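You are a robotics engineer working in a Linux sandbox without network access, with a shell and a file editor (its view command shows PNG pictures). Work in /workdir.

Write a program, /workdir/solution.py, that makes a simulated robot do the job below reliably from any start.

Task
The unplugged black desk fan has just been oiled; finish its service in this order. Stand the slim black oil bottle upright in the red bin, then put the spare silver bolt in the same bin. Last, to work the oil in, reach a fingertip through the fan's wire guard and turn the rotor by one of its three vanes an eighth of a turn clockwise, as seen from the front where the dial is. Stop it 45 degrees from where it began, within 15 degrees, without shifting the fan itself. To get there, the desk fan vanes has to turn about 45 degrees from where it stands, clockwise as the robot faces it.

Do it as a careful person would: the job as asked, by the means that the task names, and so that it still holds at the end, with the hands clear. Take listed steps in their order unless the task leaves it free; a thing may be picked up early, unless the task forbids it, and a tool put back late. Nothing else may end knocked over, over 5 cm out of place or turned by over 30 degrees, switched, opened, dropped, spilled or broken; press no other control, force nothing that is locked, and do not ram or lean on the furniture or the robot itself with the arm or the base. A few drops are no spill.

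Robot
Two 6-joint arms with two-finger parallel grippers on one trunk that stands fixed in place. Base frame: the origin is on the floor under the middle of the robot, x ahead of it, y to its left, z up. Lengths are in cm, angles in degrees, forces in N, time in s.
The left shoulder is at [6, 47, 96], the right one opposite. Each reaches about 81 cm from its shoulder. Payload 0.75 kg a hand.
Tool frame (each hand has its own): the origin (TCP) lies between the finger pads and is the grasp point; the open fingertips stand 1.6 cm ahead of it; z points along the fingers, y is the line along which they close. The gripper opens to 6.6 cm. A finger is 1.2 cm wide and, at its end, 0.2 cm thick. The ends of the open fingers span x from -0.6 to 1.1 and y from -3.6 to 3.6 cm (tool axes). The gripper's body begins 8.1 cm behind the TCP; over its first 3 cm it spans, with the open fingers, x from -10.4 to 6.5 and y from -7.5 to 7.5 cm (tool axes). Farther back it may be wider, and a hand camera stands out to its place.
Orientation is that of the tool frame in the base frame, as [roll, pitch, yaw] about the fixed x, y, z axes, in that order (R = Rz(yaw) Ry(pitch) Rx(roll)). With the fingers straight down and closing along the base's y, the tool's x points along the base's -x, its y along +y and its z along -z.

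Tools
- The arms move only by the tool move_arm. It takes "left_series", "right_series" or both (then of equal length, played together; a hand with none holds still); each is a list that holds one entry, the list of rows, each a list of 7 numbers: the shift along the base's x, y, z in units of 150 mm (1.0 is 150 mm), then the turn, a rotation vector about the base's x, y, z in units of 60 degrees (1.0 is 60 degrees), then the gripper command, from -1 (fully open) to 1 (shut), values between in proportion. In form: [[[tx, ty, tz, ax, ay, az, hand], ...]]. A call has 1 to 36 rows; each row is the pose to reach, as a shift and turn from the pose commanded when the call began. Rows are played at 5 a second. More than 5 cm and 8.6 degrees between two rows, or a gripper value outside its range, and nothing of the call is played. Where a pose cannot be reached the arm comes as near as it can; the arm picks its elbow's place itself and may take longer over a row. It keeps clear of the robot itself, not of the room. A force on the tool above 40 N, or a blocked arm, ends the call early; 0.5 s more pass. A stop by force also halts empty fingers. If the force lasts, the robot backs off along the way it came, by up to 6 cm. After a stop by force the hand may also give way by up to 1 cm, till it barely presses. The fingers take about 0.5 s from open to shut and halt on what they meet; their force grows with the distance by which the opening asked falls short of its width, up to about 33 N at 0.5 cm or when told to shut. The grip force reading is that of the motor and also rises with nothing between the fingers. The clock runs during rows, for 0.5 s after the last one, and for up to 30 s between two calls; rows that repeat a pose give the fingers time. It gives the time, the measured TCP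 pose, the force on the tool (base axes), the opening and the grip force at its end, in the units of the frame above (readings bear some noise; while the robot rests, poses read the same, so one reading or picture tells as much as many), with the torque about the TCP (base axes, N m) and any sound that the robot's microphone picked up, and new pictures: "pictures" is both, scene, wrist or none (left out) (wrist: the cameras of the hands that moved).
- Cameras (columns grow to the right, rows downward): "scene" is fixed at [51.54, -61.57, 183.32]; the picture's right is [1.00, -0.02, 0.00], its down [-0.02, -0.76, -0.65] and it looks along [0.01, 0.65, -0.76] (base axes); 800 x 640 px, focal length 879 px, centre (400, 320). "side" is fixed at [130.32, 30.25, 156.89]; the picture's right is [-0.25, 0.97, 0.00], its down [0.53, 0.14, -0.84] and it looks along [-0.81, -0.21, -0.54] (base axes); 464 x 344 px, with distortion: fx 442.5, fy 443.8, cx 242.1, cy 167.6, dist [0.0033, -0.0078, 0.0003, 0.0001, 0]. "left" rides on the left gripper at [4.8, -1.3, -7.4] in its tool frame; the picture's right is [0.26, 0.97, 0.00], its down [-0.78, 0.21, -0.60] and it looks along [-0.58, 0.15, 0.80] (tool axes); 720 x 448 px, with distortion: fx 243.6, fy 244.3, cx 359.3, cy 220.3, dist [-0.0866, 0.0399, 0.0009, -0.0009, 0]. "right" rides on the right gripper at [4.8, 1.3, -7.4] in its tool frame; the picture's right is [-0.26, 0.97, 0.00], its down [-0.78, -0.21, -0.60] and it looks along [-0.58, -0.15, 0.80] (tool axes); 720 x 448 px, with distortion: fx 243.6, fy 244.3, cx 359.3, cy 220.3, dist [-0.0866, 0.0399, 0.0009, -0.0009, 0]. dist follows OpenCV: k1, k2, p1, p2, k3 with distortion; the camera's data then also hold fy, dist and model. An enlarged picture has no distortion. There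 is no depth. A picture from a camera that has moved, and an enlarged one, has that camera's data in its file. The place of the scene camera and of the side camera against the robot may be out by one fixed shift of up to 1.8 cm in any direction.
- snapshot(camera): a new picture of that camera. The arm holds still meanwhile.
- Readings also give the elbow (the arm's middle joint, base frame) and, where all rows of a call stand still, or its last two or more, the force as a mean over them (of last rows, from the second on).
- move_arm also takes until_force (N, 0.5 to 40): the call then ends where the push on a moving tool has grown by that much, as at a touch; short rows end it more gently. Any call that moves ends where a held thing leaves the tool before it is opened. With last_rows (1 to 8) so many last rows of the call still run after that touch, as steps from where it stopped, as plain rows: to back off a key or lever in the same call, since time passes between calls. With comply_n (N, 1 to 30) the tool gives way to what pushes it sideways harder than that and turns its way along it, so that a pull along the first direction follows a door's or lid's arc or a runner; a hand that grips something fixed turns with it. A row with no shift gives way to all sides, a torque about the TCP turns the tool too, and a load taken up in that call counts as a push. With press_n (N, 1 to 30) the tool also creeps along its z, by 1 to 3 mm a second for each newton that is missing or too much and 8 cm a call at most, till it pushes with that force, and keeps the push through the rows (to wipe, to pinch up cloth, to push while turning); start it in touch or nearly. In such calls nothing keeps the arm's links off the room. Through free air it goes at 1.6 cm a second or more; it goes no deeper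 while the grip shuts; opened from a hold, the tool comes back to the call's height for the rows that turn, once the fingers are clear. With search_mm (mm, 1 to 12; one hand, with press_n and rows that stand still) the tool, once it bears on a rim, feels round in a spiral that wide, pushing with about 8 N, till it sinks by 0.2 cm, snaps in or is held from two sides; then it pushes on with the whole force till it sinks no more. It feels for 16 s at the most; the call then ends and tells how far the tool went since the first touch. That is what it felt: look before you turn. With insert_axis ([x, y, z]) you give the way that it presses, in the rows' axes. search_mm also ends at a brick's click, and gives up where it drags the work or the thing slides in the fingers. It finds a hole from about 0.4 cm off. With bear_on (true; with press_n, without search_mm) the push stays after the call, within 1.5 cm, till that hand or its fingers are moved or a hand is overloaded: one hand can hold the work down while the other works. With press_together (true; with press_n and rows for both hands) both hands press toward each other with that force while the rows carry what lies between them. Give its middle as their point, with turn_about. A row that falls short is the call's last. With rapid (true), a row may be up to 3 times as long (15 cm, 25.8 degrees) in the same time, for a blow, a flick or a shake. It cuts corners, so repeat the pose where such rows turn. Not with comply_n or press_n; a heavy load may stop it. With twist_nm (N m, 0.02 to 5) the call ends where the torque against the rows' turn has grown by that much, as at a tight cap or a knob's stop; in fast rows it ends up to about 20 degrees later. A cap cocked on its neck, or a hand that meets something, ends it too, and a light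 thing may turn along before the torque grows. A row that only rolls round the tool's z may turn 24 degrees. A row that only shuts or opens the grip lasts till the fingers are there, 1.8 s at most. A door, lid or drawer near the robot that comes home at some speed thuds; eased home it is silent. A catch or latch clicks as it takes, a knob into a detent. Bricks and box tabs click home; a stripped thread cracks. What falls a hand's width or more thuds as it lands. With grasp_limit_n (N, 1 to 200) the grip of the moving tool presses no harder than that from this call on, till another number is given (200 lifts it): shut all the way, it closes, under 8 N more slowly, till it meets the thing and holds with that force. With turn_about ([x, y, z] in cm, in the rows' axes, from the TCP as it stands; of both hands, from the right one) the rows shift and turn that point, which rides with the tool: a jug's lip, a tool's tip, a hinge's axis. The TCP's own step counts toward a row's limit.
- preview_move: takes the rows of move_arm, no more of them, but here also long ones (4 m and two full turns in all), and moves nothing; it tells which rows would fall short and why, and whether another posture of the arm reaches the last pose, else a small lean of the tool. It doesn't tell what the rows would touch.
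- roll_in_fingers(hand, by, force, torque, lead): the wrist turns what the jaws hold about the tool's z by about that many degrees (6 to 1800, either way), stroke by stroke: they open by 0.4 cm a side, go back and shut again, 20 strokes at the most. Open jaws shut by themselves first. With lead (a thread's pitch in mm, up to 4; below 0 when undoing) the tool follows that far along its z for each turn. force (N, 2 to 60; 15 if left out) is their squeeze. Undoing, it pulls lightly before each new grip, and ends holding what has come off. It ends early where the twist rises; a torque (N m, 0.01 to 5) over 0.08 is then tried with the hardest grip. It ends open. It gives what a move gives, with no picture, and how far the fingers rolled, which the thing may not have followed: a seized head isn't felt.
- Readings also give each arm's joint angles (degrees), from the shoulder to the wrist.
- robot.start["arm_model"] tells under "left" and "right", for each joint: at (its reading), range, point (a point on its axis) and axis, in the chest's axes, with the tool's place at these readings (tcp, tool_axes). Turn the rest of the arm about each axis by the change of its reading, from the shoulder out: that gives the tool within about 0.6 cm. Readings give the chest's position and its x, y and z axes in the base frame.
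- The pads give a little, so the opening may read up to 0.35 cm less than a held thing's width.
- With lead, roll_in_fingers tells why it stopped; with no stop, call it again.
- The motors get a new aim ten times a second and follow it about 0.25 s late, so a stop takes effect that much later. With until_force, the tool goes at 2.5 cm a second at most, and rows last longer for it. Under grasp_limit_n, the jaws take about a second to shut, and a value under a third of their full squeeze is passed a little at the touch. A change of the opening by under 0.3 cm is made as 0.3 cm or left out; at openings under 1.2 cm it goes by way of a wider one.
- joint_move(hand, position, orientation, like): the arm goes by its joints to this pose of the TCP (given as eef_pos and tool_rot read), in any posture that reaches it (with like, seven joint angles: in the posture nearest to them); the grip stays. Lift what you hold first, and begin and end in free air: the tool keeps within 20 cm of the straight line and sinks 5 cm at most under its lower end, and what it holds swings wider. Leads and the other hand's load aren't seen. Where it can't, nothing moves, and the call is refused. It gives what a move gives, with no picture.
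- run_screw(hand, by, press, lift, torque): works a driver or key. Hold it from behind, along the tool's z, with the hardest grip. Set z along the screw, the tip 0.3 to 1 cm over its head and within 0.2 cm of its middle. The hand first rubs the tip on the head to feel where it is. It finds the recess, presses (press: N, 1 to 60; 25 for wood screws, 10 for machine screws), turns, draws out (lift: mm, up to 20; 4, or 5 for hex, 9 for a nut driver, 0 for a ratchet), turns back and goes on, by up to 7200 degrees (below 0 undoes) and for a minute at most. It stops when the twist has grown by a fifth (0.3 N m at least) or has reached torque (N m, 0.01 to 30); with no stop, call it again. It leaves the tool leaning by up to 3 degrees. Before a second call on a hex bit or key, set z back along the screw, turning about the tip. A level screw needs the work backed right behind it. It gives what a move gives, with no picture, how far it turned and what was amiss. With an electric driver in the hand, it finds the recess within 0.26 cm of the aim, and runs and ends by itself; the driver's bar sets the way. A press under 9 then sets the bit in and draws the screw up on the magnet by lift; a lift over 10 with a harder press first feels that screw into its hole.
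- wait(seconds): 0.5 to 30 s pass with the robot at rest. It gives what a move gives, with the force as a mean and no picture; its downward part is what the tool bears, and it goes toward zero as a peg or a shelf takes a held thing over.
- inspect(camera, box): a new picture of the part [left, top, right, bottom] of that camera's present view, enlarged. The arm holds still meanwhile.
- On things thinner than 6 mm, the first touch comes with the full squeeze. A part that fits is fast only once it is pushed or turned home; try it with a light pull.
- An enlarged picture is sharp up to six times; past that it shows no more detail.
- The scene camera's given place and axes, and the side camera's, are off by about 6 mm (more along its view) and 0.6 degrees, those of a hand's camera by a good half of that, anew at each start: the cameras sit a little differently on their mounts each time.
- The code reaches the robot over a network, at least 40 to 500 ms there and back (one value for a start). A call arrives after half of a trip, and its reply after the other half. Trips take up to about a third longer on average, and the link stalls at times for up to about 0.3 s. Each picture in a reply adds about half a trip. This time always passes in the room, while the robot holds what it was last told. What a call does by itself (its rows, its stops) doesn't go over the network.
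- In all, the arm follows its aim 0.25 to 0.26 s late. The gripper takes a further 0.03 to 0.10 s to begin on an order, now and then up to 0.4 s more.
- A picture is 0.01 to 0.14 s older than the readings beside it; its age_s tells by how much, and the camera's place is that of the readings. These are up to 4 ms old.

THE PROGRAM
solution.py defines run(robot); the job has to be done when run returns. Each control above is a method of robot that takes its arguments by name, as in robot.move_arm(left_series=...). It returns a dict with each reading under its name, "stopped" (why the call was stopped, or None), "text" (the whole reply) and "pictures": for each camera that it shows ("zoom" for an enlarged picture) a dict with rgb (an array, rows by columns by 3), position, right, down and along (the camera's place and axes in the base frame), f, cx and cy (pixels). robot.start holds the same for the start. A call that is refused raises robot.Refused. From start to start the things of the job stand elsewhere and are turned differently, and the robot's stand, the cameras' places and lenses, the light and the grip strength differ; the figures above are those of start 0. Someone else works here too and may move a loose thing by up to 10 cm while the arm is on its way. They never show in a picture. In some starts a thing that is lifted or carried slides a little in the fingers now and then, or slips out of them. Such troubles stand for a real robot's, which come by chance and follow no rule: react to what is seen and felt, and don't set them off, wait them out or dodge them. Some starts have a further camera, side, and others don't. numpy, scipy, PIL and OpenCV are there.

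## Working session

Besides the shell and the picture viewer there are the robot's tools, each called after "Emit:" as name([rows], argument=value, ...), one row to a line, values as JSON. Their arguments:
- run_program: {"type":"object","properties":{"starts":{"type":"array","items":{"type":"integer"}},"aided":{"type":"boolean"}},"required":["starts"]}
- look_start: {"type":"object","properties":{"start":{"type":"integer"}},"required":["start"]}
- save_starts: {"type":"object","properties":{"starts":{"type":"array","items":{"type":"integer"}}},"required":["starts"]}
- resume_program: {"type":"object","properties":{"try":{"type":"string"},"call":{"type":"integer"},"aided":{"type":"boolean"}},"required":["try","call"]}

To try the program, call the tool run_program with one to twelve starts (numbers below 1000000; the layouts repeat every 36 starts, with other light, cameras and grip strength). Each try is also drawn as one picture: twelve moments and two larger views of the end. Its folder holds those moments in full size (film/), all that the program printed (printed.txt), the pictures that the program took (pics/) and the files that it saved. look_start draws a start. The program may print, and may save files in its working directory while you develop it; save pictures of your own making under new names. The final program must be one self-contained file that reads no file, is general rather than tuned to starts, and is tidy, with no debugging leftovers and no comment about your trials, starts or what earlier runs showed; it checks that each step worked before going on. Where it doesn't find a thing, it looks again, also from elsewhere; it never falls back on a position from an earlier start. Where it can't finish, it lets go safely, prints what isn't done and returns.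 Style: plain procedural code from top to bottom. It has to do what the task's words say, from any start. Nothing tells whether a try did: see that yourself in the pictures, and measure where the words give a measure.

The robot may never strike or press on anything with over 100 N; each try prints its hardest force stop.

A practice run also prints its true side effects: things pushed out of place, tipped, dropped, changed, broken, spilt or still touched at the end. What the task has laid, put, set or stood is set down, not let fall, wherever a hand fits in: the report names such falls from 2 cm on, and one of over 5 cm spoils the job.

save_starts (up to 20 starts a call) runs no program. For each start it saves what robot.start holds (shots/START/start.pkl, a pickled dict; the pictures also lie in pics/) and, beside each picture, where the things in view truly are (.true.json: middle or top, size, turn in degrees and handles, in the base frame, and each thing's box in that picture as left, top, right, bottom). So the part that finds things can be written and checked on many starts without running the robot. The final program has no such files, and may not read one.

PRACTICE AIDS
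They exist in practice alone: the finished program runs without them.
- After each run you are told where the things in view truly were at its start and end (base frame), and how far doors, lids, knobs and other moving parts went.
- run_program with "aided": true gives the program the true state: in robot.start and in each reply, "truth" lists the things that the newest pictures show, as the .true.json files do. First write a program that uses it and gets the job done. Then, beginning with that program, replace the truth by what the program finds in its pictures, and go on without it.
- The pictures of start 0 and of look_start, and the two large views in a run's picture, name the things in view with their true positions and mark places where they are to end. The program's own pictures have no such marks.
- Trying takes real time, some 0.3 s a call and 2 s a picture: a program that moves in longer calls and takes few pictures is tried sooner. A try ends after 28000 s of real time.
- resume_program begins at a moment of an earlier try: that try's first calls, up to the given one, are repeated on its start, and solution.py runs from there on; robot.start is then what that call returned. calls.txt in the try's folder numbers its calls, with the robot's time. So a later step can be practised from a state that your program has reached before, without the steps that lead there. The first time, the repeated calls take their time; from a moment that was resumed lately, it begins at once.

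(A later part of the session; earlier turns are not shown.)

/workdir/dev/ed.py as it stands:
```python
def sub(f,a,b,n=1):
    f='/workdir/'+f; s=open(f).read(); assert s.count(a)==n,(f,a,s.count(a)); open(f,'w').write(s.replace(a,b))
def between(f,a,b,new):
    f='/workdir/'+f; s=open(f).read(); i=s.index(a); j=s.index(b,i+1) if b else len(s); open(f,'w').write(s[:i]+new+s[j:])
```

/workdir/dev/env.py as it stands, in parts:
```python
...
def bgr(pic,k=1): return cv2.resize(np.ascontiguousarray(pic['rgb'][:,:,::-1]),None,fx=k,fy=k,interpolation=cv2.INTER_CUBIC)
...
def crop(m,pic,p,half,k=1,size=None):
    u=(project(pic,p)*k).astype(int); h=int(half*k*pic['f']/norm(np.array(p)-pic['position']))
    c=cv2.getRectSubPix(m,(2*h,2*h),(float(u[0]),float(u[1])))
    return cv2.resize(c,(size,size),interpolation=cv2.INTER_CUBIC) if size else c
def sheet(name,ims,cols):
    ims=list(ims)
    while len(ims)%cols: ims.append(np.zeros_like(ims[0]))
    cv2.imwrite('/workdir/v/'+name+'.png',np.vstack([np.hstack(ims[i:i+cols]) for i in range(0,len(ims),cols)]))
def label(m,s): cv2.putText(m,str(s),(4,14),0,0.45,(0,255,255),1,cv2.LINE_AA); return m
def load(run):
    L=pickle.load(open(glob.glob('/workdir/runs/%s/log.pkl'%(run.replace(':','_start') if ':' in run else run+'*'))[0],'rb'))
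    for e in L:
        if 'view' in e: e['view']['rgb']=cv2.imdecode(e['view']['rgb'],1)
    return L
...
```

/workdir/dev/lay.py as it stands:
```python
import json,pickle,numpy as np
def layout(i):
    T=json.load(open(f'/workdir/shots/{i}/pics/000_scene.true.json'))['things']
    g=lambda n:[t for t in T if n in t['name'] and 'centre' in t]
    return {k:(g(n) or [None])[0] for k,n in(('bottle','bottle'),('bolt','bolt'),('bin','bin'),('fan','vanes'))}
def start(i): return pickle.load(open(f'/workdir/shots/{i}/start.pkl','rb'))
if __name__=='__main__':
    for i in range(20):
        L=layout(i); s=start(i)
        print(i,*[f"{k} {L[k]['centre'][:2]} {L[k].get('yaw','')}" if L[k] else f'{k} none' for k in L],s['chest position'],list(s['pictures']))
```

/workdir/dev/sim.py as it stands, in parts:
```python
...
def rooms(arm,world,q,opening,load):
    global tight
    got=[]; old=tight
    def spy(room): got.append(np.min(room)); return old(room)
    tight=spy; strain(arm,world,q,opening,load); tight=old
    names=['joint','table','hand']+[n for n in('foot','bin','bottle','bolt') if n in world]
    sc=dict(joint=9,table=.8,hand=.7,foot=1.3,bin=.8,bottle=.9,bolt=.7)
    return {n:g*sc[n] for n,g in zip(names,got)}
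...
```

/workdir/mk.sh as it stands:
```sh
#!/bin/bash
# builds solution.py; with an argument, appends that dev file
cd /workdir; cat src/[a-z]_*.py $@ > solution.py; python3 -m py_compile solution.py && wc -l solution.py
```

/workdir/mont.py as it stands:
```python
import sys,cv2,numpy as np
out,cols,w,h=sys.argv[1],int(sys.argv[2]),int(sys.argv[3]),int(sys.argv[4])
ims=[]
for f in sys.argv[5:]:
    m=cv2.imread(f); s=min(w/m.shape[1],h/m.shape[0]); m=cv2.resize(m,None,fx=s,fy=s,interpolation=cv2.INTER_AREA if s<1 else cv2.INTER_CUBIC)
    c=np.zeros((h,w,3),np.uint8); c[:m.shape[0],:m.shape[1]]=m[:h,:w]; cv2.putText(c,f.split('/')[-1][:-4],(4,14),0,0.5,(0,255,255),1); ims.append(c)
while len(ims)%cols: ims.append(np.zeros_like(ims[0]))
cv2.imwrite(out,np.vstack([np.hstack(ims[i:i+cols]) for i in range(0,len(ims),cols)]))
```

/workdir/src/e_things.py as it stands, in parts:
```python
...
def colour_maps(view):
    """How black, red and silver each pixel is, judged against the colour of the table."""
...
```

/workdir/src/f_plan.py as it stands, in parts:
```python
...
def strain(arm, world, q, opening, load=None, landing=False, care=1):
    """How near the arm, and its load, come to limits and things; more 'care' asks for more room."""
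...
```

```bash
cd /workdir/dev; python3 - <<'EOF'
from ed import *
sub('dev/sim.py','''    global tight
    got=[]; old=tight
''','''    G=strain.__globals__
    got=[]; old=G['tight']
''')
sub('dev/sim.py','''tight=spy; strain(arm,world,q,opening,load); tight=old''','''G['tight']=spy; strain(arm,world,q,opening,load); G['tight']=old''')
EOF
python3 s22.py
```

```text
{'upper': np.float64(30.580989192634043), 'fore': np.float64(30.006914203229897), 'tool': np.float64(19.980733219779495), 'crank': np.float64(11.224664338797544), 'shoulder': array([ 5.99, 46.99, 95.99])} [[-175. -104.    2. -175. -105. -175.]
 [ 175.   70.  178.  175.  126.  175.]]
bottle left 1.19 [  0.7  53.9 -37.8  54.9   2.7  -2.6   0.   77.7 -42.3 -18.5] mid [69.68  9.93 91.8 ] slope 66 hold [-0.91 -0.   -0.41] q [-25.  53.  52. -65.  23.  73.]
  take 0.28 leave 0.56
   empty 0 joint 12.7 bin 0.9
   empty 5 joint 12.8
   empty 12 joint 15.3
   laden 0 joint 12.7 table -0.2 bin 1.0
   laden 9.5 joint 5.5
bolt left 3.80 [   0.6   21.2   -7.5 -138.5    1.3    4.7    1.1   41.3   14.   -30.6] mid [62.47  8.11 89.07] slope 44 hold [-0.98 -0.   -0.19] q [-39.  48.  55.  26.  39. -50.]
  take 0.62 leave 0.92
   empty 0 joint 17.4 bin 0.2
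   empty 5 joint 16.5
   empty 12 joint 11.1
   laden 0 joint 17.4 table 1.5 bin 0.2
   laden 9.5 joint 3.8
bottle left 2.71 [  0.6  66.6 -39.4  -7.9   2.2  -1.1   0.9  49.8 -36.8 -24. ] mid [68.34  3.49 91.8 ] slope 77 hold [-0.98 -0.   -0.22] q [ -30.   58.   50. -106.   18.  111.]
  take 0.45 leave 1.16
   empty 0 joint 7.6 table 2.7 bin 0.6
   empty 5 joint 13.7 bin 1.6
   empty 12 joint 20.8
   laden 0 joint 7.6 table -0.2 bin 0.3
   laden 9.5 joint 7.1
bolt left 7.29 [ 0.3 21.2 -7.6 79.9  2.6  6.3  0.  44.8  9.8 56.1] mid [60.98  3.45 86.44] slope 46 hold [ 0.98  0.   -0.19] q [-42.  51.  57.  23.  29.  37.]
  take 0.56 leave 6.68
   empty 0 joint 15.0 table -0.2 bin -0.1
   empty 5 joint 20.7 bin -0.5
   empty 12 joint 19.0
   laden 0 joint 15.0 table -0.1 bin -0.2
   laden 9.5 joint 11.0
bottle left 5.55 [  0.7  67.  -39.7  13.7   0.6   3.2   0.   14.3  11.   24.3] mid [64.74  0.98 91.8 ] slope 78 hold [-0.98 -0.   -0.21] q [ -34.   54.   58. -122.   19.  127.]
  take 0.45 leave 0.91
   empty 0 joint 8.8 table 2.8 bin 0.7
   empty 5 joint 15.0 bin 2.0
   empty 12 joint 21.9
   laden 0 joint 8.8 table -0.2 bin 0.6
   laden 9.5 joint 6.0
bolt left 7.84 [ -0.5  21.7   1.3  34.4   4.1   6.3   0.   39.5 -10.3 121. ] mid [61.47  4.28 86.64] slope 41 hold [ 1.    0.   -0.04] q [-35.  53.  51. -19.  38. 135.]
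  take 0.60 leave 7.16
   empty 0 joint 13.5 table -0.0 bin -0.5 bottle 1.6
   empty 5 joint 14.6 bin -0.6 bottle 2.4
   empty 12 joint 10.8
   laden 0 joint 13.5 table 0.1 bin -0.5 bottle 1.7
   laden 9.5 joint 2.7 bottle 1.7
```

```bash
cd /workdir/dev; export OMP_NUM_THREADS=1 OPENBLAS_NUM_THREADS=1; (timeout 550 python3 sim.py 0 10 > /tmp/s0.txt &  timeout 550 python3 sim.py 10 20 > /tmp/s1.txt; wait); cat /tmp/s0.txt /tmp/s1.txt
```

```text
0 bott:l 0.8 a0.7 / 0.3 | bolt:r> 1.5 a0.6 / 0.8 | bolt:l 1.8 a-1.1 / 1.1
1 bott:l 0.8 a0.7 / 0.3 | bolt:r> 1.5 a-0.9 / 1.2 | bolt:l 1.3 a-1.2 / 0.5
2 bott:l 1.0 a0.7 / 0.4 | bolt:r> 1.1 a0.6 / 0.9 | bolt:l 1.0 a0.6 / 0.6
3 bott:r> 0.6 a-0.3 / 0.5 | bott:l 0.5 a0.4 / 0.2 | bolt:r> 1.3 a-0.1 / 1.2 | bolt:l 1.4 a-1.2 / 0.7 [carry 27 bottle 1.5]
4 bott:r> 0.6 a-0.3 / 0.5 | bott:l 0.8 a0.7 / 0.3 | bolt:r> 2.0 a0.5 [to 102 foot 1.8] / 1.0 | bolt:l 1.8 a-1.2 / 1.5
5 bott:r 0.9 a0.7 / 0.4 | bolt:r> 1.9 a-0.3 / 1.7 | bolt:l 2.0 a0.6 / 0.7 [carry 28 bin 1.7]
6 bott:r> 0.7 a-0.3 / 0.4 | bott:l 0.6 a0.7 / 0.2 | bolt:r> 1.2 a0.6 / 0.9 | bolt:l 1.2 a0.6 / 0.7
7 bott:r> 0.8 a-0.3 / 0.8 | bott:l 0.9 a0.7 / 0.3 [carry 38  high 21] | bolt:r> 1.7 a-0.7 / 1.6 | bolt:l 1.8 a-1.2 / 0.7
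8 bott:l 0.8 a0.4 / 0.5 [carry 19  high 21] | bolt:r> 1.3 a-0.5 / 1.3 | bolt:l 2.7 a-1.2 / 1.8 [carry 148 bin 0.9]
9 bott:r> 0.5 a-0.3 / 0.4 | bott:l 0.5 a0.7 / 0.2 | bolt:r> 1.6 a-0.7 / 1.0 | bolt:l 1.1 a-1.2 / 0.6
10 bott:r> 0.6 a-0.3 / 0.4 | bott:l 0.8 a0.7 / 0.5 | bolt:r> 1.0 a-0.6 / 0.9 | bolt:r> 2.6 a-0.8 / 0.9 | bolt:l 2.1 a0.5 / 1.6
11 bott:r> 0.5 a-0.3 / 0.4 | bott:l 0.6 a-0.2 / 0.4 | bolt:r> 1.6 a0.6 / 0.8 | bolt:l 1.8 a-1.2 / 1.4
12 bott:l 0.5 a0.6 / 0.2 | bolt:r> 1.0 a-1.2 / 0.8 | bolt:l 1.2 a-0.7 / 0.8
13 bott:l 1.0 a0.7 / 0.4 [carry 16  high 21] | bolt:r> 1.9 a0.6 / 1.5 | bolt:l 2.9 a0.6 / 2.1
14 bott:l 1.0 a0.7 / 0.6 | bolt:r> 1.0 a-1.2 / 0.9 | bolt:l 2.7 a0.6 / 2.1
15 bott:r> 0.6 a-0.3 / 0.4 | bott:l 0.6 a-0.3 / 0.4 | bolt:r> 1.0 a-1.1 / 0.9 | bolt:l 2.5 a0.6 / 1.6
16 bott:l 0.7 a0.4 / 0.4 | bolt:r> 1.0 a-0.8 / 0.8 | bolt:l 2.1 a-1.2 / 1.7 [carry 151 bin 0.5]
17 bott:r> 0.6 a-0.3 / 0.5 | bott:l 0.5 a0.3 / 0.2 | bolt:r> 1.5 a0.3 / 1.4 | bolt:l 1.9 a0.6 / 0.9
18 bott:l 0.3 a-0.3 / 0.1 | bolt:r> 1.3 a-1.2 / 0.9 | bolt:l 1.0 a-1.2 / 0.6
19 bott:r> 0.6 a-0.3 / 0.5 | bott:l 0.4 a-0.3 / 0.1 | bolt:r> 1.2 a-0.3 / 1.3 | bolt:l 1.4 a-1.2 / 0.7
```

```bash
cd /workdir; ./mk.sh dev/trace.py
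```

```text
1379 solution.py
```

Emit:
run_program(starts=[21], aided=true)

```text
start 21: the program ran to its end; ended at 1184 s after 364 calls; force stops 0; side effects: none; picture: runs/031_start21/film.png
truly, at the start (base frame, cm): sealed contact oil bottle middle [56.7, -4.7, 91.5], turned 99.0 degrees; rework bin top [67.2, 7.1, 85.3], turned 93.0 degrees; bolt middle [57.2, -22.4, 85.9], turned -15.0 degrees; rework bin middle [67.2, 7.1, 88.0], turned 93.0 degrees; desk fan vanes middle [69.3, -20.0, 111.5], turned to -0.0 degrees (shut 0.0, open 180.0)
truly, at the end (base frame, cm): sealed contact oil bottle middle [70.0, 10.5, 91.8], turned 130.0 degrees; rework bin top [67.2, 7.1, 85.3], turned 94.0 degrees; bolt middle [54.8, 5.2, 85.5], turned -40.0 degrees; rework bin middle [67.2, 7.1, 88.0], turned 94.0 degrees; desk fan vanes middle [69.3, -20.0, 111.5], turned to -0.0 degrees (shut 0.0, open 180.0); desk fan speed dial middle [66.5, -20.0, 89.7], turned to 0.0 degrees (shut 0.0, open 120.0); desk fan middle [73.5, -20.0, 104.9], turned -90.0 degrees
truly, parts that move: desk fan vanes turns from 0 (shut) to 180 (open) degrees: -0 at the start, -0 to -0 on the way, -0 at the end; desk fan speed dial turns from 0 (shut) to 120 (open) degrees: 0 at the start, 0 to 0 on the way, 0 at the end; insulation tester power switch turns from -7 (shut) to 7 (open) degrees: -7 at the start, -7 to -7 on the way, -7 at the end; programming jig power switch turns from -7 (shut) to 7 (open) degrees: -7 at the start, -7 to -7 on the way, -7 at the end; programming jig flash key slides from 0 (shut) to 3 (open) mm: -0 at the start, -0 to -0 on the way, -0 at the end; programming jig test key slides from 0 (shut) to 3 (open) mm: -0 at the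 start, -0 to -0 on the way, -0 at the end; programming jig clamp turns from 0 (shut) to 80 (open) degrees: -0 at the start, -0 to -0 on the way, -0 at the end
Not done: the bolt into the bin, the rotor's turn; the bolt is still not in the bin after many tries.
wall 2699 cpu 514 pics 112
```

```bash
cd /workdir; grep -v -E 'find (foot)' runs/031_start21/trace.txt | cut -c1-170 | awk 'NR<=75 || /PICK|PUT|STOP|SOUND|still|plan/' | head -170
```

```text
[0 0s]  find bin [67.8  8.9 85. ] d[0.6 1.8 0. ] yaw 93  0.43 0.60
[0 0s]  find bottle [57.2 -2.9 91.5] d[0.5 1.8 0. ] yaw -1  0.32 0.38
[0 0s]  find bolt [ 57.6 -20.7  85.8] d[ 0.4  1.7 -0.1] yaw 164  0.37 0.21
[27 115s] CAL 18(37) 46(2) 41(1) 43(1) 42(2) 55(1) 46(2) 60(1) 52(1) 57(1) [-0.4  0.2  0.2  2.1  0.7 -0.4 -0.1 -0.4  0.7  0.6  0.2  0.4 -2.7 -0.3 -1.5  0.1  0.4  0.5 -0.2
[32 142s]  find bin [67.4  7.3 85. ] d[0.2 0.2 0. ] yaw 93  0.53 0.32 0.43 0.61
[32 142s]  find bottle [56.9 -4.5 91.5] d[0.2 0.2 0. ] yaw -0  0.22 0.31 0.31 0.38
[32 142s]  find bolt [ 57.2 -22.3  85.8] d[ 0.   0.1 -0.1] yaw 164  0.00 0.21 0.39 0.24
[32 142s]  plan bottle left direct 1.64 [  0.6  61.   22.4 -64.3   2.8  -3.    0.1  53.8  17.7  46.9]
[32 142s]  plan bottle right relay 0.56 [ -0.3  46.2 -23.5  34.8  53.9   0.5   0.   53.1 -46.4   5.2]
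[34 176s]  still bottle True [57.2 -4.7 91.5] d[ 0.5 -0.   0. ] moved [ 0.4 -0.2  0. ] 0.47
[36 179s]  still bottle True [57.1 -4.7 91.5] d[ 0.4 -0.   0. ] moved [-0.1 -0.   0. ] 0.45
[40 187s] PICK bottle (array([-0.,  0.,  0.]), 'ax -142') w 3.26
[40 187s]  plan bottle right relay 0.37 [  0.4  33.5  -1.1 -36.8  53.9   0.5   0.   35.5 -14.6  23.6]
[57 212s]  touch 0.06 off [0.1 0.2 0.1] tips z 89.91 [3.6, 4.6, -1.9] w 3.26
[60 218s] PUT bottle [54.   0.7 91.6] w 5.17
[66 227s]  find bin [67.4  7.3 85. ] d[0.2 0.2 0. ] yaw 93  0.52 0.33 0.44 0.61
[66 227s]  find bottle [53.7  0.9 91.5] d[0.1 0.2 0. ] yaw 22  0.30 0.37 0.39 0.35
[66 227s]  find bolt [ 57.2 -22.3  85.8] d[ 0.   0.1 -0.1] yaw 164  0.02 0.18 0.37 0.23
[66 227s]  plan bottle left direct 1.32 [  0.7  58.5 -29.5  57.8   2.7  -2.7   0.   65.3  14.   55. ]
[66 227s]  plan bottle right relay 0.57 [ -0.3  49.  -23.1  79.8  53.9   0.9   0.   35.6 -47.    4.2]
[68 258s]  still bottle True [53.5  0.3 91.5] d[-0.1 -0.4  0. ] moved [-0.2 -0.6  0. ] 0.34
[70 262s]  still bottle True [53.7  0.1 91.5] d[ 0.1 -0.6  0. ] moved [ 0.1 -0.2  0. ] 0.33
[74 270s] PICK bottle (array([0.8, 0. , 0.5]), 'ax -156') w 3.01
[74 270s]  plan bottle left direct 0.86 [ -0.2  29.6 -27.1 -64.9   2.8  -3.1   0.   56.2 -50.  -22.9]
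[80 280s]  watch [ 70.3  10.2 101.4] d[ 0.6 -0.7  0.1] tilt 1 w 2.93
[80 280s]  find bin [67.8  7.3 85. ] d[0.6 0.2 0. ] yaw 94  0.44 0.42 0.13
[108 312s]  touch 0.17 off [ 0.2 -0.1  0.2] tips z 91.49 [-13.7, 5.7, 0.2] w 2.93
[111 318s] PUT bottle [70.5 10.1 92. ] w 5.23
[117 329s]  find bin [67.3  7.3 85. ] d[0.1 0.2 0. ] yaw 93  0.48 0.43 0.39 0.57
[117 329s]  find bottle [70.2 10.9 91.5] d[ 0.2  0.4 -0.3] yaw -49  0.16 -0.03 0.21 0.15
[117 329s]  find bolt [ 57.2 -22.3  85.8] d[-0.   0.1 -0.1] yaw 164  0.02 0.20 0.37 0.21
[117 329s]  plan bolt right relay 1.19 [  0.6  21.  -15.5 108.7  53.1   3.3   0.   38.8  -5.   79.5]
[119 366s]  still bolt True [ 57.5 -22.4  85.8] d[ 0.3 -0.  -0.1] moved [ 0.3 -0.1  0. ] 0.37
[121 370s]  still bolt True [ 57.6 -22.6  85.8] d[ 0.4 -0.2 -0.1] moved [ 0.1 -0.1  0. ] 0.28
[130 380s]  touch 0.2 off [-0.   0.1  0.2] tips z 85.14 [1.2, 2.3, 1.3] w 3.42
[132 382s]  pinch [ 0.1 -0.1 -0. ] tips z 85.14 roll 0.02 w 1.6
[134 386s] PICK bolt (array([-0. , -0. ,  1.3]), 'ax -27') w 0.83
[134 386s]  plan bolt right relay 0.80 [   0.6   65.6   19.4 -166.5   53.1    3.6    0.    39.6   -6.9   80.2]
[135 391s] STOP stopped in row 8 (right hand): the held thing left the tool; the commanded pose is now the measured one time_s: 391.4 left_eef_pos: [37.78, 19.4, 116.81] 
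[136 393s] PUT bolt None w 0.0
[142 403s]  find bin [67.4  7.3 85. ] d[0.2 0.2 0. ] yaw 93  0.49 0.37 0.39 0.57
[142 403s]  find bottle [70.3 10.9 91.5] d[ 0.3  0.4 -0.3] yaw -48  0.15 -0.15 0.21 0.15
[142 403s]  find bolt [ 54.8 -16.4  85.8] d[-0.1 -0.1  0.2] yaw 151  0.07 0.33 0.50 0.26
[142 403s]  plan bolt right relay 1.03 [  0.6  13.4  -7.3 -34.4  53.2   3.3   0.   39.3  -0.8 -89.2]
[144 439s]  still bolt True [ 55.  -16.4  85.8] d[ 0.1 -0.1  0.2] moved [ 0.2 -0.   0. ] 0.44
[146 442s]  still bolt True [ 55.  -16.5  85.8] d[ 0.1 -0.2  0.2] moved [ 0.1 -0.   0. ] 0.35
[155 452s]  touch 0.42 off [0.1 0.  0.4] tips z 85.21 [8.8, 6.5, 4.3] w 3.44
[157 455s]  pinch [-0.   0.1 -0.1] tips z 85.24 roll -0.15 w 1.5
[159 458s] PICK bolt (array([0.8, 0. , 1.3]), 'ax -167') w 0.83
[159 458s]  plan bolt right relay 0.77 [  -0.7  -12.3  -12.  -126.4   53.2    3.8    0.    40.3   -1.   -89.8]
[177 484s]  touch -0.17 off [ 0.3  0.3 -0. ] tips z 85.66 [-11.7, -13.2, -2.8] w 0.83
[180 490s] PUT bolt [53.5  4.1 86.2] w 2.43
[186 500s]  find bin [67.4  7.3 85. ] d[0.2 0.2 0. ] yaw 93  0.49 0.44 0.39 0.57
[186 500s]  find bottle [70.1 10.9 91.5] d[ 0.1  0.4 -0.3] yaw -48  0.15 0.00 0.21 0.15
[186 500s]  find bolt [53.6  4.6 85.8] d[ 0.  -0.   0.2] yaw 143  0.19 0.27 0.45 0.22
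[186 500s]  plan bolt right relay 2.95 [   0.6   39.2   -0.4 -120.2   53.1    3.4    0.    40.1    1.8  -84.9]
[188 536s]  still bolt True [53.9  4.6 85.8] d[0.3 0.  0.2] moved [0.2 0.  0. ] 0.44
[190 539s]  still bolt True [53.7  4.6 85.8] d[0.1 0.  0.2] moved [-0.1 -0.   0. ] 0.37
[197 547s]  touch 1.21 off [0.1 0.2 1.3] tips z 85.43 [-6.3, -5.8, -1.4] w 3.39
[199 550s]  pinch [-0.  -0.1 -0.7] tips z 85.37 roll -0.64 w 1.47
[203 558s] PICK bolt None w 2.4
[209 568s]  find bin [67.3  7.3 85. ] d[0.1 0.2 0. ] yaw 93  0.48 0.44 0.39 0.57
[209 568s]  find bottle [70.1 10.9 91.5] d[ 0.1  0.4 -0.3] yaw -47  0.14 0.00 0.21 0.15
[209 568s]  find bolt [54.9  6.  85.8] d[0.2 0.2 0.2] yaw 130  0.16 0.34 0.46 0.30
[209 568s]  plan bolt left direct 3.65 [  0.6  28.2  -8.6 -90.1   0.9   4.9   0.7  39.7   4.2 -19.9]
[209 568s]  plan bolt right relay 3.71 [ -1.   44.2   0.6 -66.6  53.1   3.2   0.   38.5  -1.9 -91.3]
[211 605s]  still bolt True [54.6  6.1 85.8] d[-0.1  0.3  0.2] moved [-0.3  0.1  0. ] 0.19
[213 608s]  still bolt False [54.6  6.1 85.8] d[-0.1  0.3  0.2] moved [0. 0. 0.] 0.08
[216 614s] PICK bolt None w 3.39
[222 626s]  find bin [67.3  7.3 85. ] d[0.1 0.2 0. ] yaw 93  0.49 0.45 0.39 0.57
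[222 626s]  find bottle [70.2 10.9 91.5] d[ 0.2  0.4 -0.3] yaw -46  0.17 0.00 0.21 0.15
[222 626s]  find bolt [54.9  6.1 85.8] d[0.2 0.3 0.2] yaw 130  0.22 0.35 0.46 0.31
[222 626s]  plan bolt left direct 3.65 [   0.6   30.2   -8.8 -176.4    0.8    3.     0.5   44.8   -1.4    3.7]
[222 626s]  plan bolt right relay 3.72 [ -1.   44.3   1.2 -45.4  53.    3.1   0.   38.3  -0.8 -91.9]
[224 664s]  still bolt True [54.7  6.  85.8] d[-0.   0.2  0.2] moved [-0.2 -0.1  0. ] 0.22
[226 667s]  still bolt True [54.6  6.1 85.8] d[-0.1  0.3  0.2] moved [-0.1  0.1  0. ] 0.11
[238 682s] PICK bolt (array([0.4, 0. , 1.8]), 'ax -149') w 0.85
[238 682s]  plan bolt left direct 2.52 [  0.4  43.  -29.2 -38.1   0.6   2.4   0.1  43.5  -1.    4.2]
[239 685s] STOP stopped in row 1 (left hand): the held thing left the tool; the commanded pose is now the measured one time_s: 684.9 left_eef_pos: [54.25, 7.15, 89.7] lef
[240 687s] PUT bolt None w 0.0
[246 700s]  plan bolt right relay 3.43 [  0.6  42.7   2.2  -9.   53.1   2.3   0.   37.    3.9 -87.2]
[246 700s]  plan bolt left relay 0.56 [  0.6  27.7   0.1  14.5  55.5  18.    0.   22.7   5.4 -13.1]
[248 737s]  still bolt True [54.9  5.2 85.8] d[ 0.1 -0.   0.3] moved [ 0.1 -0.2  0. ] 0.17
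[250 740s]  still bolt False [54.9  5.2 85.8] d[ 0.1 -0.   0.3] moved [0. 0. 0.] 0.04
[253 746s] PICK bolt None w 3.38
[259 756s]  plan bolt right relay 3.44 [ -0.4  42.7  -1.3 113.6  53.1   2.7   0.   37.7  -3.8  85.1]
[259 756s]  plan bolt left relay 0.57 [  0.6  27.6  -0.7 -53.7  55.2  18.    0.   22.4   5.9 -11.4]
[261 787s]  still bolt True [54.9  5.2 85.8] d[ 0.1 -0.   0.3] moved [ 0.1 -0.2  0. ] 0.16
[263 790s]  still bolt False [54.9  5.2 85.8] d[ 0.1 -0.   0.3] moved [0. 0. 0.] 0.05
[266 796s] PICK bolt None w 3.38
[272 806s]  plan bolt left direct 3.83 [   0.6   27.8   -8.8 -144.8    1.     5.2    0.7   40.5    5.8  -23.3]
[272 806s]  plan bolt right relay 3.46 [-0.2 42.6 -2.3 72.3 53.2  3.2  0.  39.6 -2.1 83.2]
[272 806s]  plan bolt left relay 0.57 [  0.6  27.5  -1.  -34.6  55.5  18.    0.   22.5   3.7  -9. ]
[274 837s]  still bolt True [54.9  5.2 85.8] d[ 0.1 -0.   0.3] moved [ 0.1 -0.1  0. ] 0.15
[276 840s]  still bolt False [54.9  5.2 85.8] d[ 0.1 -0.   0.3] moved [0. 0. 0.] 0.04
[279 846s] PICK bolt None w 3.38
[285 856s]  plan bolt right relay 3.41 [  0.6  42.5   2.  -80.   53.1   2.6   0.   37.7   4.7 -85.8]
[285 856s]  plan bolt left relay 0.56 [  0.6  27.7  -0.2  83.3  55.5  18.    0.   22.8   5.1 -12.5]
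[287 886s]  still bolt True [54.9  5.2 85.8] d[0.1 0.  0.3] moved [ 0.2 -0.1  0. ] 0.15
[289 889s]  still bolt False [54.9  5.2 85.8] d[0.1 0.  0.3] moved [0. 0. 0.] 0.05
[292 895s] PICK bolt None w 3.38
[298 905s]  plan bolt left direct 3.59 [   0.6   32.4  -10.9 -156.2    0.8    5.1    0.5   39.2    6.   -25.5]
[298 905s]  plan bolt right relay 3.43 [ -0.6  42.6   0.2 -44.2  52.9   2.9   0.   37.7  -2.2 -92.2]
[298 905s]  plan bolt left relay 0.57 [ 0.6 27.6 -0.9 37.3 55.5 18.   0.  22.6  3.7 -9.3]
[300 934s]  still bolt True [54.9  5.2 85.8] d[ 0.1 -0.   0.3] moved [ 0.  -0.1  0. ] 0.15
[302 937s]  still bolt False [54.9  5.2 85.8] d[ 0.1 -0.   0.3] moved [0. 0. 0.] 0.03
[305 943s] PICK bolt None w 3.38
[311 953s]  plan bolt left direct 3.43 [  0.6  34.4 -10.1 -96.1   0.7   5.4   0.3  38.3   2.9 -22.6]
[311 953s]  plan bolt right relay 3.45 [  -0.7   42.7    2.9 -167.7   53.2    3.1    0.    38.6   -0.1  -92.5]
[311 953s]  plan bolt left relay 0.57 [ 0.6 27.5 -1.  53.  55.5 18.   0.  22.5  3.5 -8.7]
[311 953s]  plan bolt left relay 1.23 [  0.6  27.4  -1.1 -32.8  53.   -3.3   0.   38.7  -6.4  78.7]
[313 983s]  still bolt True [54.9  5.1 85.8] d[ 0.1 -0.1  0.3] moved [ 0.1 -0.2  0. ] 0.12
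[315 987s]  still bolt False [54.9  5.1 85.8] d[ 0.1 -0.1  0.3] moved [0. 0. 0.] 0.08
[318 993s] PICK bolt None w 3.38
[324 1002s]  plan bolt left direct 4.04 [  0.5  26.5 -10.  -86.9   0.7   5.2   0.9  40.4   4.6 -19.7]
[324 1002s]  plan bolt right relay 3.41 [ -0.6  42.4  -2.2 167.7  53.    2.8   0.   38.1  -3.5  84.8]
[324 1002s]  plan bolt left relay 0.57 [  0.6  27.5  -0.6 -69.   55.5  18.    0.   22.6   2.9  -7.3]
[324 1002s]  plan bolt left relay 1.26 [  0.6  27.6  -0.1  95.7  53.1  -3.7   0.   39.3   4.2 -75.6]
[326 1036s]  still bolt True [54.9  5.2 85.8] d[ 0.1 -0.   0.3] moved [ 0.1 -0.1  0. ] 0.20
[328 1049s] STOP None time_s: 1049.3 left_eef_pos: [53.72, 6.33, 90.27] left_tool_rot: [175.1, -26.6, -32.8] left_wrist_force: [6.5, -4.5, 5.4] left_ft_torque: [0.19, 0.4
[329 1050s] STOP None time_s: 1050.3 left_eef_pos: [53.67, 6.26, 90.12] left_tool_rot: [175.7, -26.8, -33.5] left_wrist_force: [13.1, -10.0, 3.4] left_ft_torque: [0.19, 0
[332 1056s] PICK bolt None w 3.38
[338 1068s]  plan bolt right relay 3.44 [  -0.7   42.6    1.3 -124.9   52.9    2.6    0.    37.5    0.6  -96.2]
[338 1068s]  plan bolt left relay 0.58 [  0.6  27.6  -0.6  28.8  55.5  18.    0.   22.6   4.2 -10.3]
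[338 1068s]  plan bolt left relay 1.27 [  0.6  27.7  -0.3  81.   53.3  -3.4   0.   39.3   5.5 -78.2]
[340 1106s]  still bolt True [54.9  5.2 85.8] d[ 0.1 -0.   0.3] moved [ 0.  -0.1  0. ] 0.16
[342 1109s]  still bolt False [54.9  5.2 85.8] d[ 0.1 -0.   0.3] moved [0. 0. 0.] 0.06
[345 1115s] PICK bolt None w 3.38
[351 1125s]  plan bolt left direct 3.81 [  0.6  32.2 -12.1 -94.3   0.8   5.1   0.6  39.9  -0.5 -11.8]
[351 1125s]  plan bolt right relay 3.43 [ -0.7  42.6  -2.6 176.7  53.2   3.    0.   38.9  -5.   85.3]
[351 1125s]  plan bolt left relay 0.57 [  0.6  27.6  -1.   83.3  55.6  18.    0.   22.8   4.5 -10.3]
[351 1125s]  plan bolt left relay 1.26 [  0.6  27.6  -0.8 -51.7  53.1  -3.5   0.   39.1   4.7 -76. ]
[353 1163s]  still bolt True [54.9  5.2 85.8] d[ 0.1 -0.   0.3] moved [ 0.1 -0.1  0. ] 0.16
[355 1166s]  still bolt False [54.9  5.2 85.8] d[ 0.1 -0.   0.3] moved [0. 0. 0.] 0.05
[358 1172s] PICK bolt None w 3.38
```

```bash
cd /workdir; ps aux --sort=-%cpu | head -4 | cut -c1-150; grep -E '^\[(22[4-9]|23[0-9]|32[6-9]|33[0-2]) ' runs/031_start21/trace.txt | cut -c1-330; cd dev; cat > v1.py <<'EOF'
from env import *
L=[e for e in load('031:21') if e['tag']=='still_there']
ims=[]
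for e in L:
    if e['call'] in (146,190,211,213,226,248,250,263):
        v=e['view']; p=e['world']['bolt'][0]; m=bgr(v)
        c=colour_maps(v); s=np.nan_to_num(np.dstack([c['silver'],c['silver'],c['foreign']])*255).astype(np.uint8)
        ims.append(np.vstack([label(crop(m,v,p,7,size=200),'%d %s'%(e['call'],e['hand'])),crop(s,v,p,7,size=200)]))
sheet('a',ims,8)
EOF
python3 v1.py; cd ..; python3 - <<'EOF'
import cv2,numpy as np,glob
a=cv2.imread('/workdir/v/a.png')
fs=sorted(glob.glob('/workdir/runs/031_start21/pics/*left.png'))
b=np.hstack([cv2.imread(f) for f in (fs[-4],fs[-3])]); b=np.pad(b,((0,0),(0,a.shape[1]-b.shape[1]),(0,0)))
cv2.imwrite('/workdir/v/a.png',np.vstack([a,b]))
EOF
```

```text
USER       PID %CPU %MEM    VSZ   RSS TTY      STAT START   TIME COMMAND
root      6903  0.6  0.0      0     0 ?        I    08:07   1:36 [kdamond.0]
root         1  0.3  0.3  66388 14012 ?        S<Ll Dec27   3:01 /process_api --firecracker-init --addr 0.0.0.0:2024 --max-ws-buffer-size 32768 --bloc
[224 664s]  still bolt True [54.7  6.  85.8] d[-0.   0.2  0.2] moved [-0.2 -0.1  0. ] 0.22
[226 667s]  still bolt True [54.6  6.1 85.8] d[-0.1  0.3  0.2] moved [-0.1  0.1  0. ] 0.11
[234 676s]  touch 0.79 off [0.1 0.1 0.8] tips z 85.58 [-7.4, 5.3, -1.7] w 3.39
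[236 678s]  pinch [ 0.1  0.1 -0.1] tips z 85.58 roll 0.15 w 1.5
[238 682s] PICK bolt (array([0.4, 0. , 1.8]), 'ax -149') w 0.85
[238 682s]  plan bolt left direct 2.52 [  0.4  43.  -29.2 -38.1   0.6   2.4   0.1  43.5  -1.    4.2]
[239 685s] STOP stopped in row 1 (left hand): the held thing left the tool; the commanded pose is now the measured one time_s: 684.9 left_eef_pos: [54.25, 7.15, 89.7] left_tool_rot: [169.1, -31.2, -35.8] left_wrist_force: [3.5, -1.4, 1.5] left_ft_torque: [0.32, 0.32, -0.16] left
[326 1036s]  still bolt True [54.9  5.2 85.8] d[ 0.1 -0.   0.3] moved [ 0.1 -0.1  0. ] 0.20
[328 1049s] STOP None time_s: 1049.3 left_eef_pos: [53.72, 6.33, 90.27] left_tool_rot: [175.1, -26.6, -32.8] left_wrist_force: [6.5, -4.5, 5.4] left_ft_torque: [0.19, 0.41, 0.02] lef
[329 1050s] STOP None time_s: 1050.3 left_eef_pos: [53.67, 6.26, 90.12] left_tool_rot: [175.7, -26.8, -33.5] left_wrist_force: [13.1, -10.0, 3.4] left_ft_torque: [0.19, 0.35, 0.0] le
[332 1056s] PICK bolt None w 3.38
```

View /workdir/v/a.png

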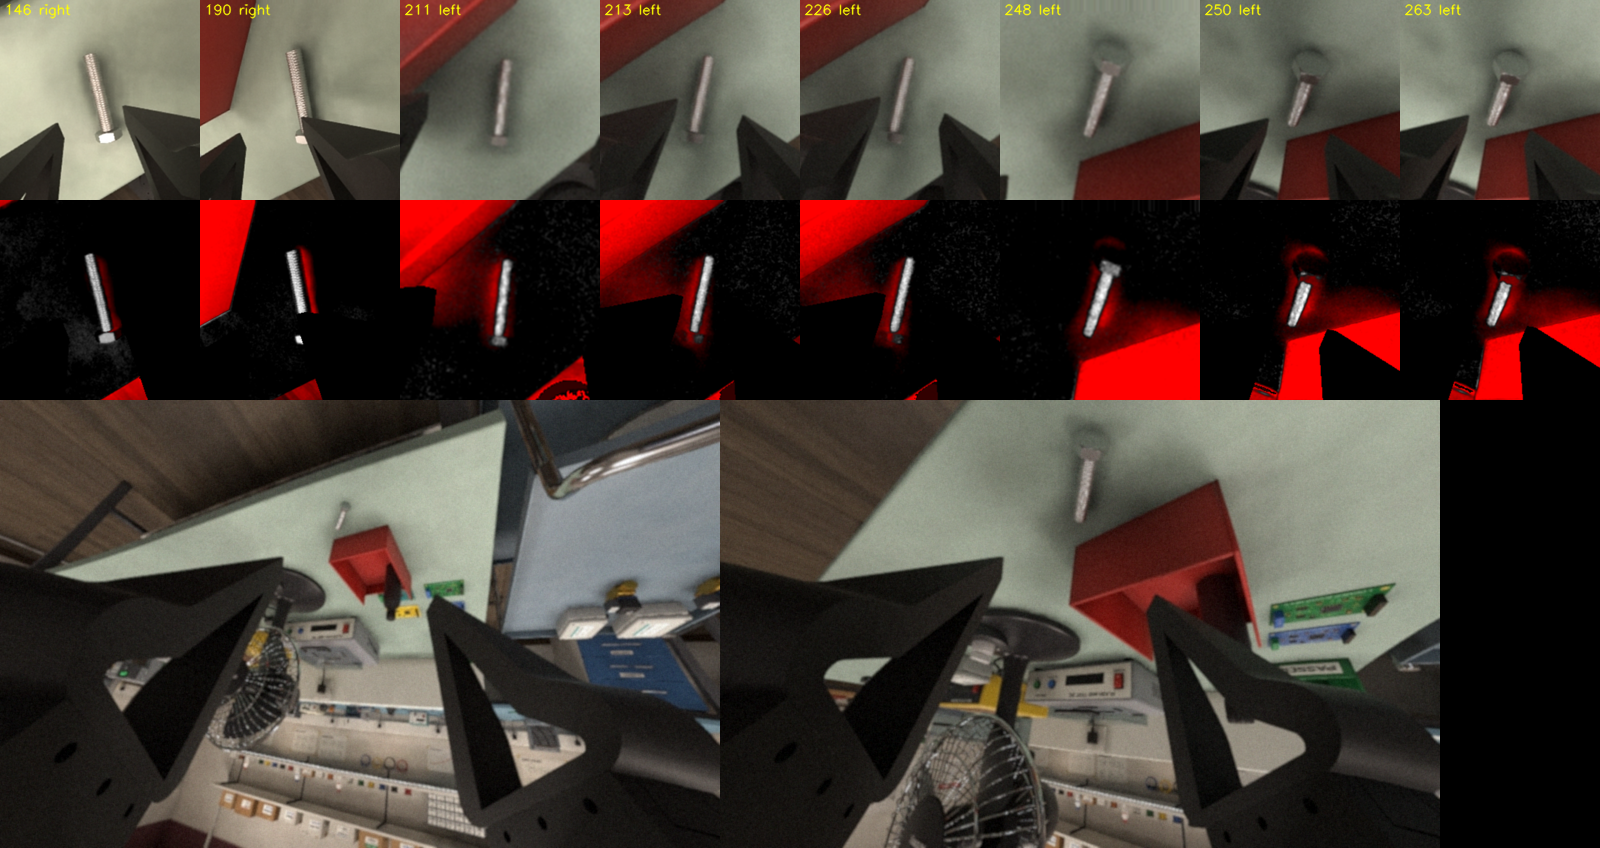

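```bash
cd /workdir; awk '{printf "%s:%s%s ", $1,$2,($4=="move_arm"?"":"["$4"]"); if (NF>4) printf "(%s) ", $5" "$6" "$7}' runs/030_start21/calls.txt | fold -w 220 | sed -n '8,10p;22,27p'; ls runs/030_start21/pics | grep json | head -2; P=runs/030_start21/pics; python3 mont.py v/a.png 4 400 250 $P/164_left.png $P/166_left.png $P/176_left.png $P/177_right.png $P/528_right.png $P/530_right.png $P/560_left.png $P/561_right.png $P/218_left.png $P/221_left.png $P/268_left.png $P/182_left.png
```

```text
9.8 158:481.6 159:483.4 160:489.0 161:491.4 162:493.9 163:494.9 164:496.0 165:497.0 166:498.0 167:499.1 168:500.1 169:501.1 170:502.1 171:503.2 172:504.2 173:505.3 174:506.3 175:507.3 176:508.3 177:511.0 178:513.0 179:51
5.1 180:521.1 181:524.0 182:525.0 183:526.2 184:526.8[snapshot] 185:527.2[snapshot] 186:552.7 187:553.8 188:556.5 189:557.5 190:559.4 191:561.6 192:563.3 193:565.3 194:567.4 195:573.3 196:574.4 197:575.6 198:576.1[snapsh
ot] 199:576.6[snapshot] 200:608.3 201:609.3 202:611.9 203:612.9 204:615.3 205:617.0 206:618.8 207:620.6 208:625.0 209:627.5 210:629.9 211:630.9 212:632.0 213:633.0 214:634.0 215:635.1 216:636.1 217:637.1 218:638.2 219:63
09.1 439:1210.1 440:1211.1 441:1213.0 442:1215.0 443:1217.0 444:1223.2 445:1224.9 446:1225.9 447:1227.1 448:1227.6[snapshot] 449:1228.1[snapshot] 450:1263.9 451:1265.0 452:1267.7 453:1268.8 454:1271.3 455:1273.2 456:1275
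.0 457:1276.8 458:1281.2 459:1283.6 460:1286.1 461:1287.1 462:1288.1 463:1289.1 464:1290.1 465:1291.2 466:1292.2 467:1293.2 468:1294.3 469:1295.3 470:1296.3 471:1297.4 472:1298.4 473:1299.4 474:1300.5 475:1302.3 476:1304
.3 477:1306.3 478:1312.3 479:1313.9 480:1314.9 481:1316.1 482:1316.6[snapshot] 483:1317.1[snapshot] 484:1345.0 485:1346.0 486:1349.1 487:1350.1 488:1352.5 489:1354.1 490:1356.0 491:1357.8 492:1361.5 493:1363.3[wait] 494:
1371.7 495:1374.2 496:1376.6 497:1378.4[wait] 498:1379.4 499:1380.5 500:1381.5 501:1382.5 502:1383.7 503:1384.7 504:1385.7 505:1386.8 506:1387.8 507:1388.9 508:1390.0 509:1391.1 510:1392.1 511:1393.9 512:1395.9 513:1398.
2 514:1404.3 515:1405.9 516:1407.0 517:1408.1 518:1408.6[snapshot] 519:1409.2[snapshot] 520:1432.2 521:1438.4 522:1439.4 523:1440.6 524:1468.6 525:1475.4 000_left.json
000_right.json
```

View /workdir/v/a.png

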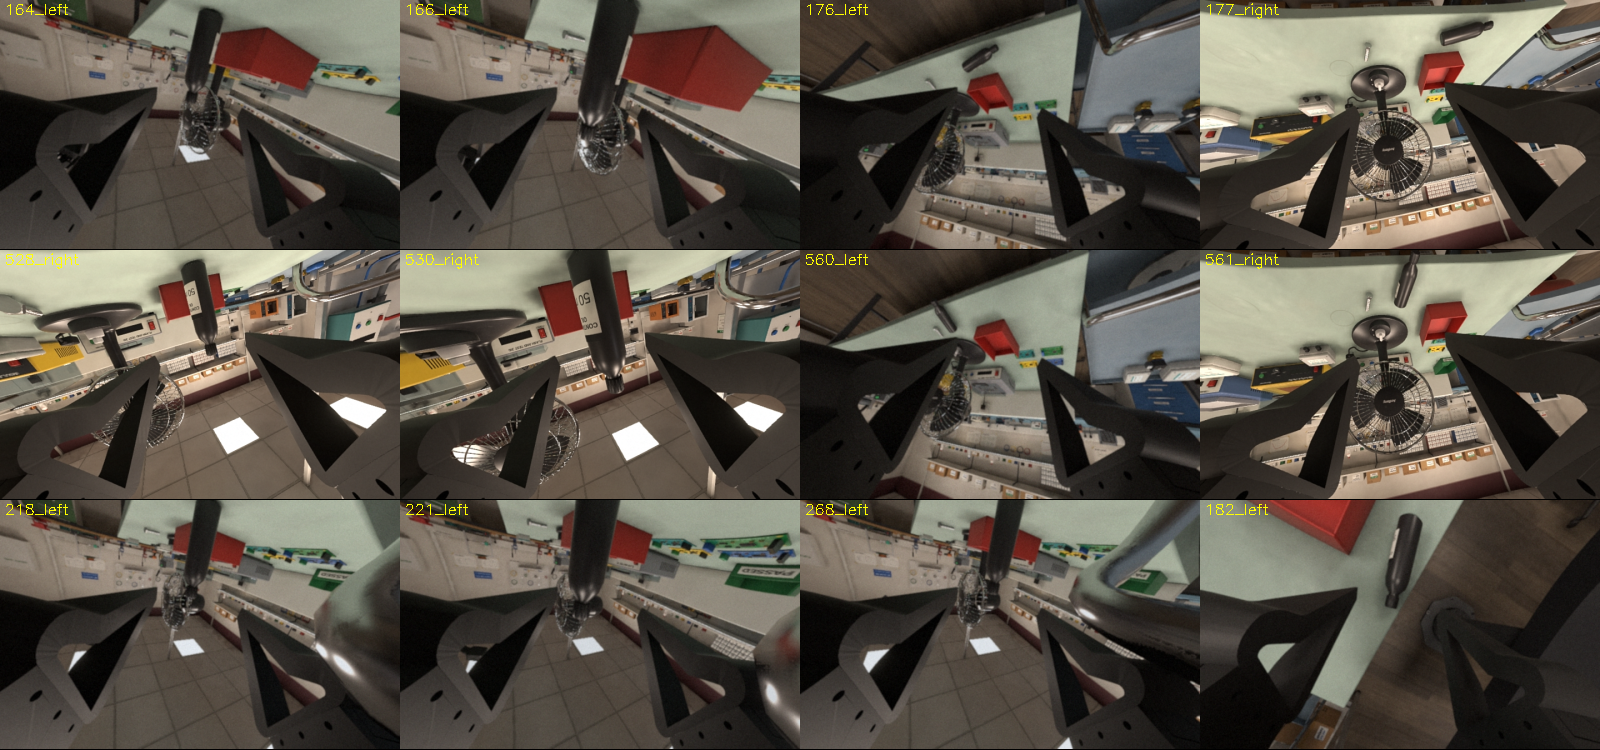

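```bash
cd /workdir; python3 - <<'EOF'
import cv2,numpy as np
ims=[]
for i in range(0,20,2):
    m=cv2.imread('/workdir/shots/%d/pics/000_scene.png'%i)[0:330,250:570].copy(); cv2.putText(m,str(i),(4,14),0,.5,(0,255,255),1); ims.append(m)
cv2.imwrite('/workdir/v/a.png',np.vstack([np.hstack(ims[i:i+5]) for i in range(0,len(ims),5)]))
EOF
python3 mont.py v/b.png 2 800 640 shots/0/pics/000_scene.png shots/0/pics/000_side.png
```

```text
(no output)
```

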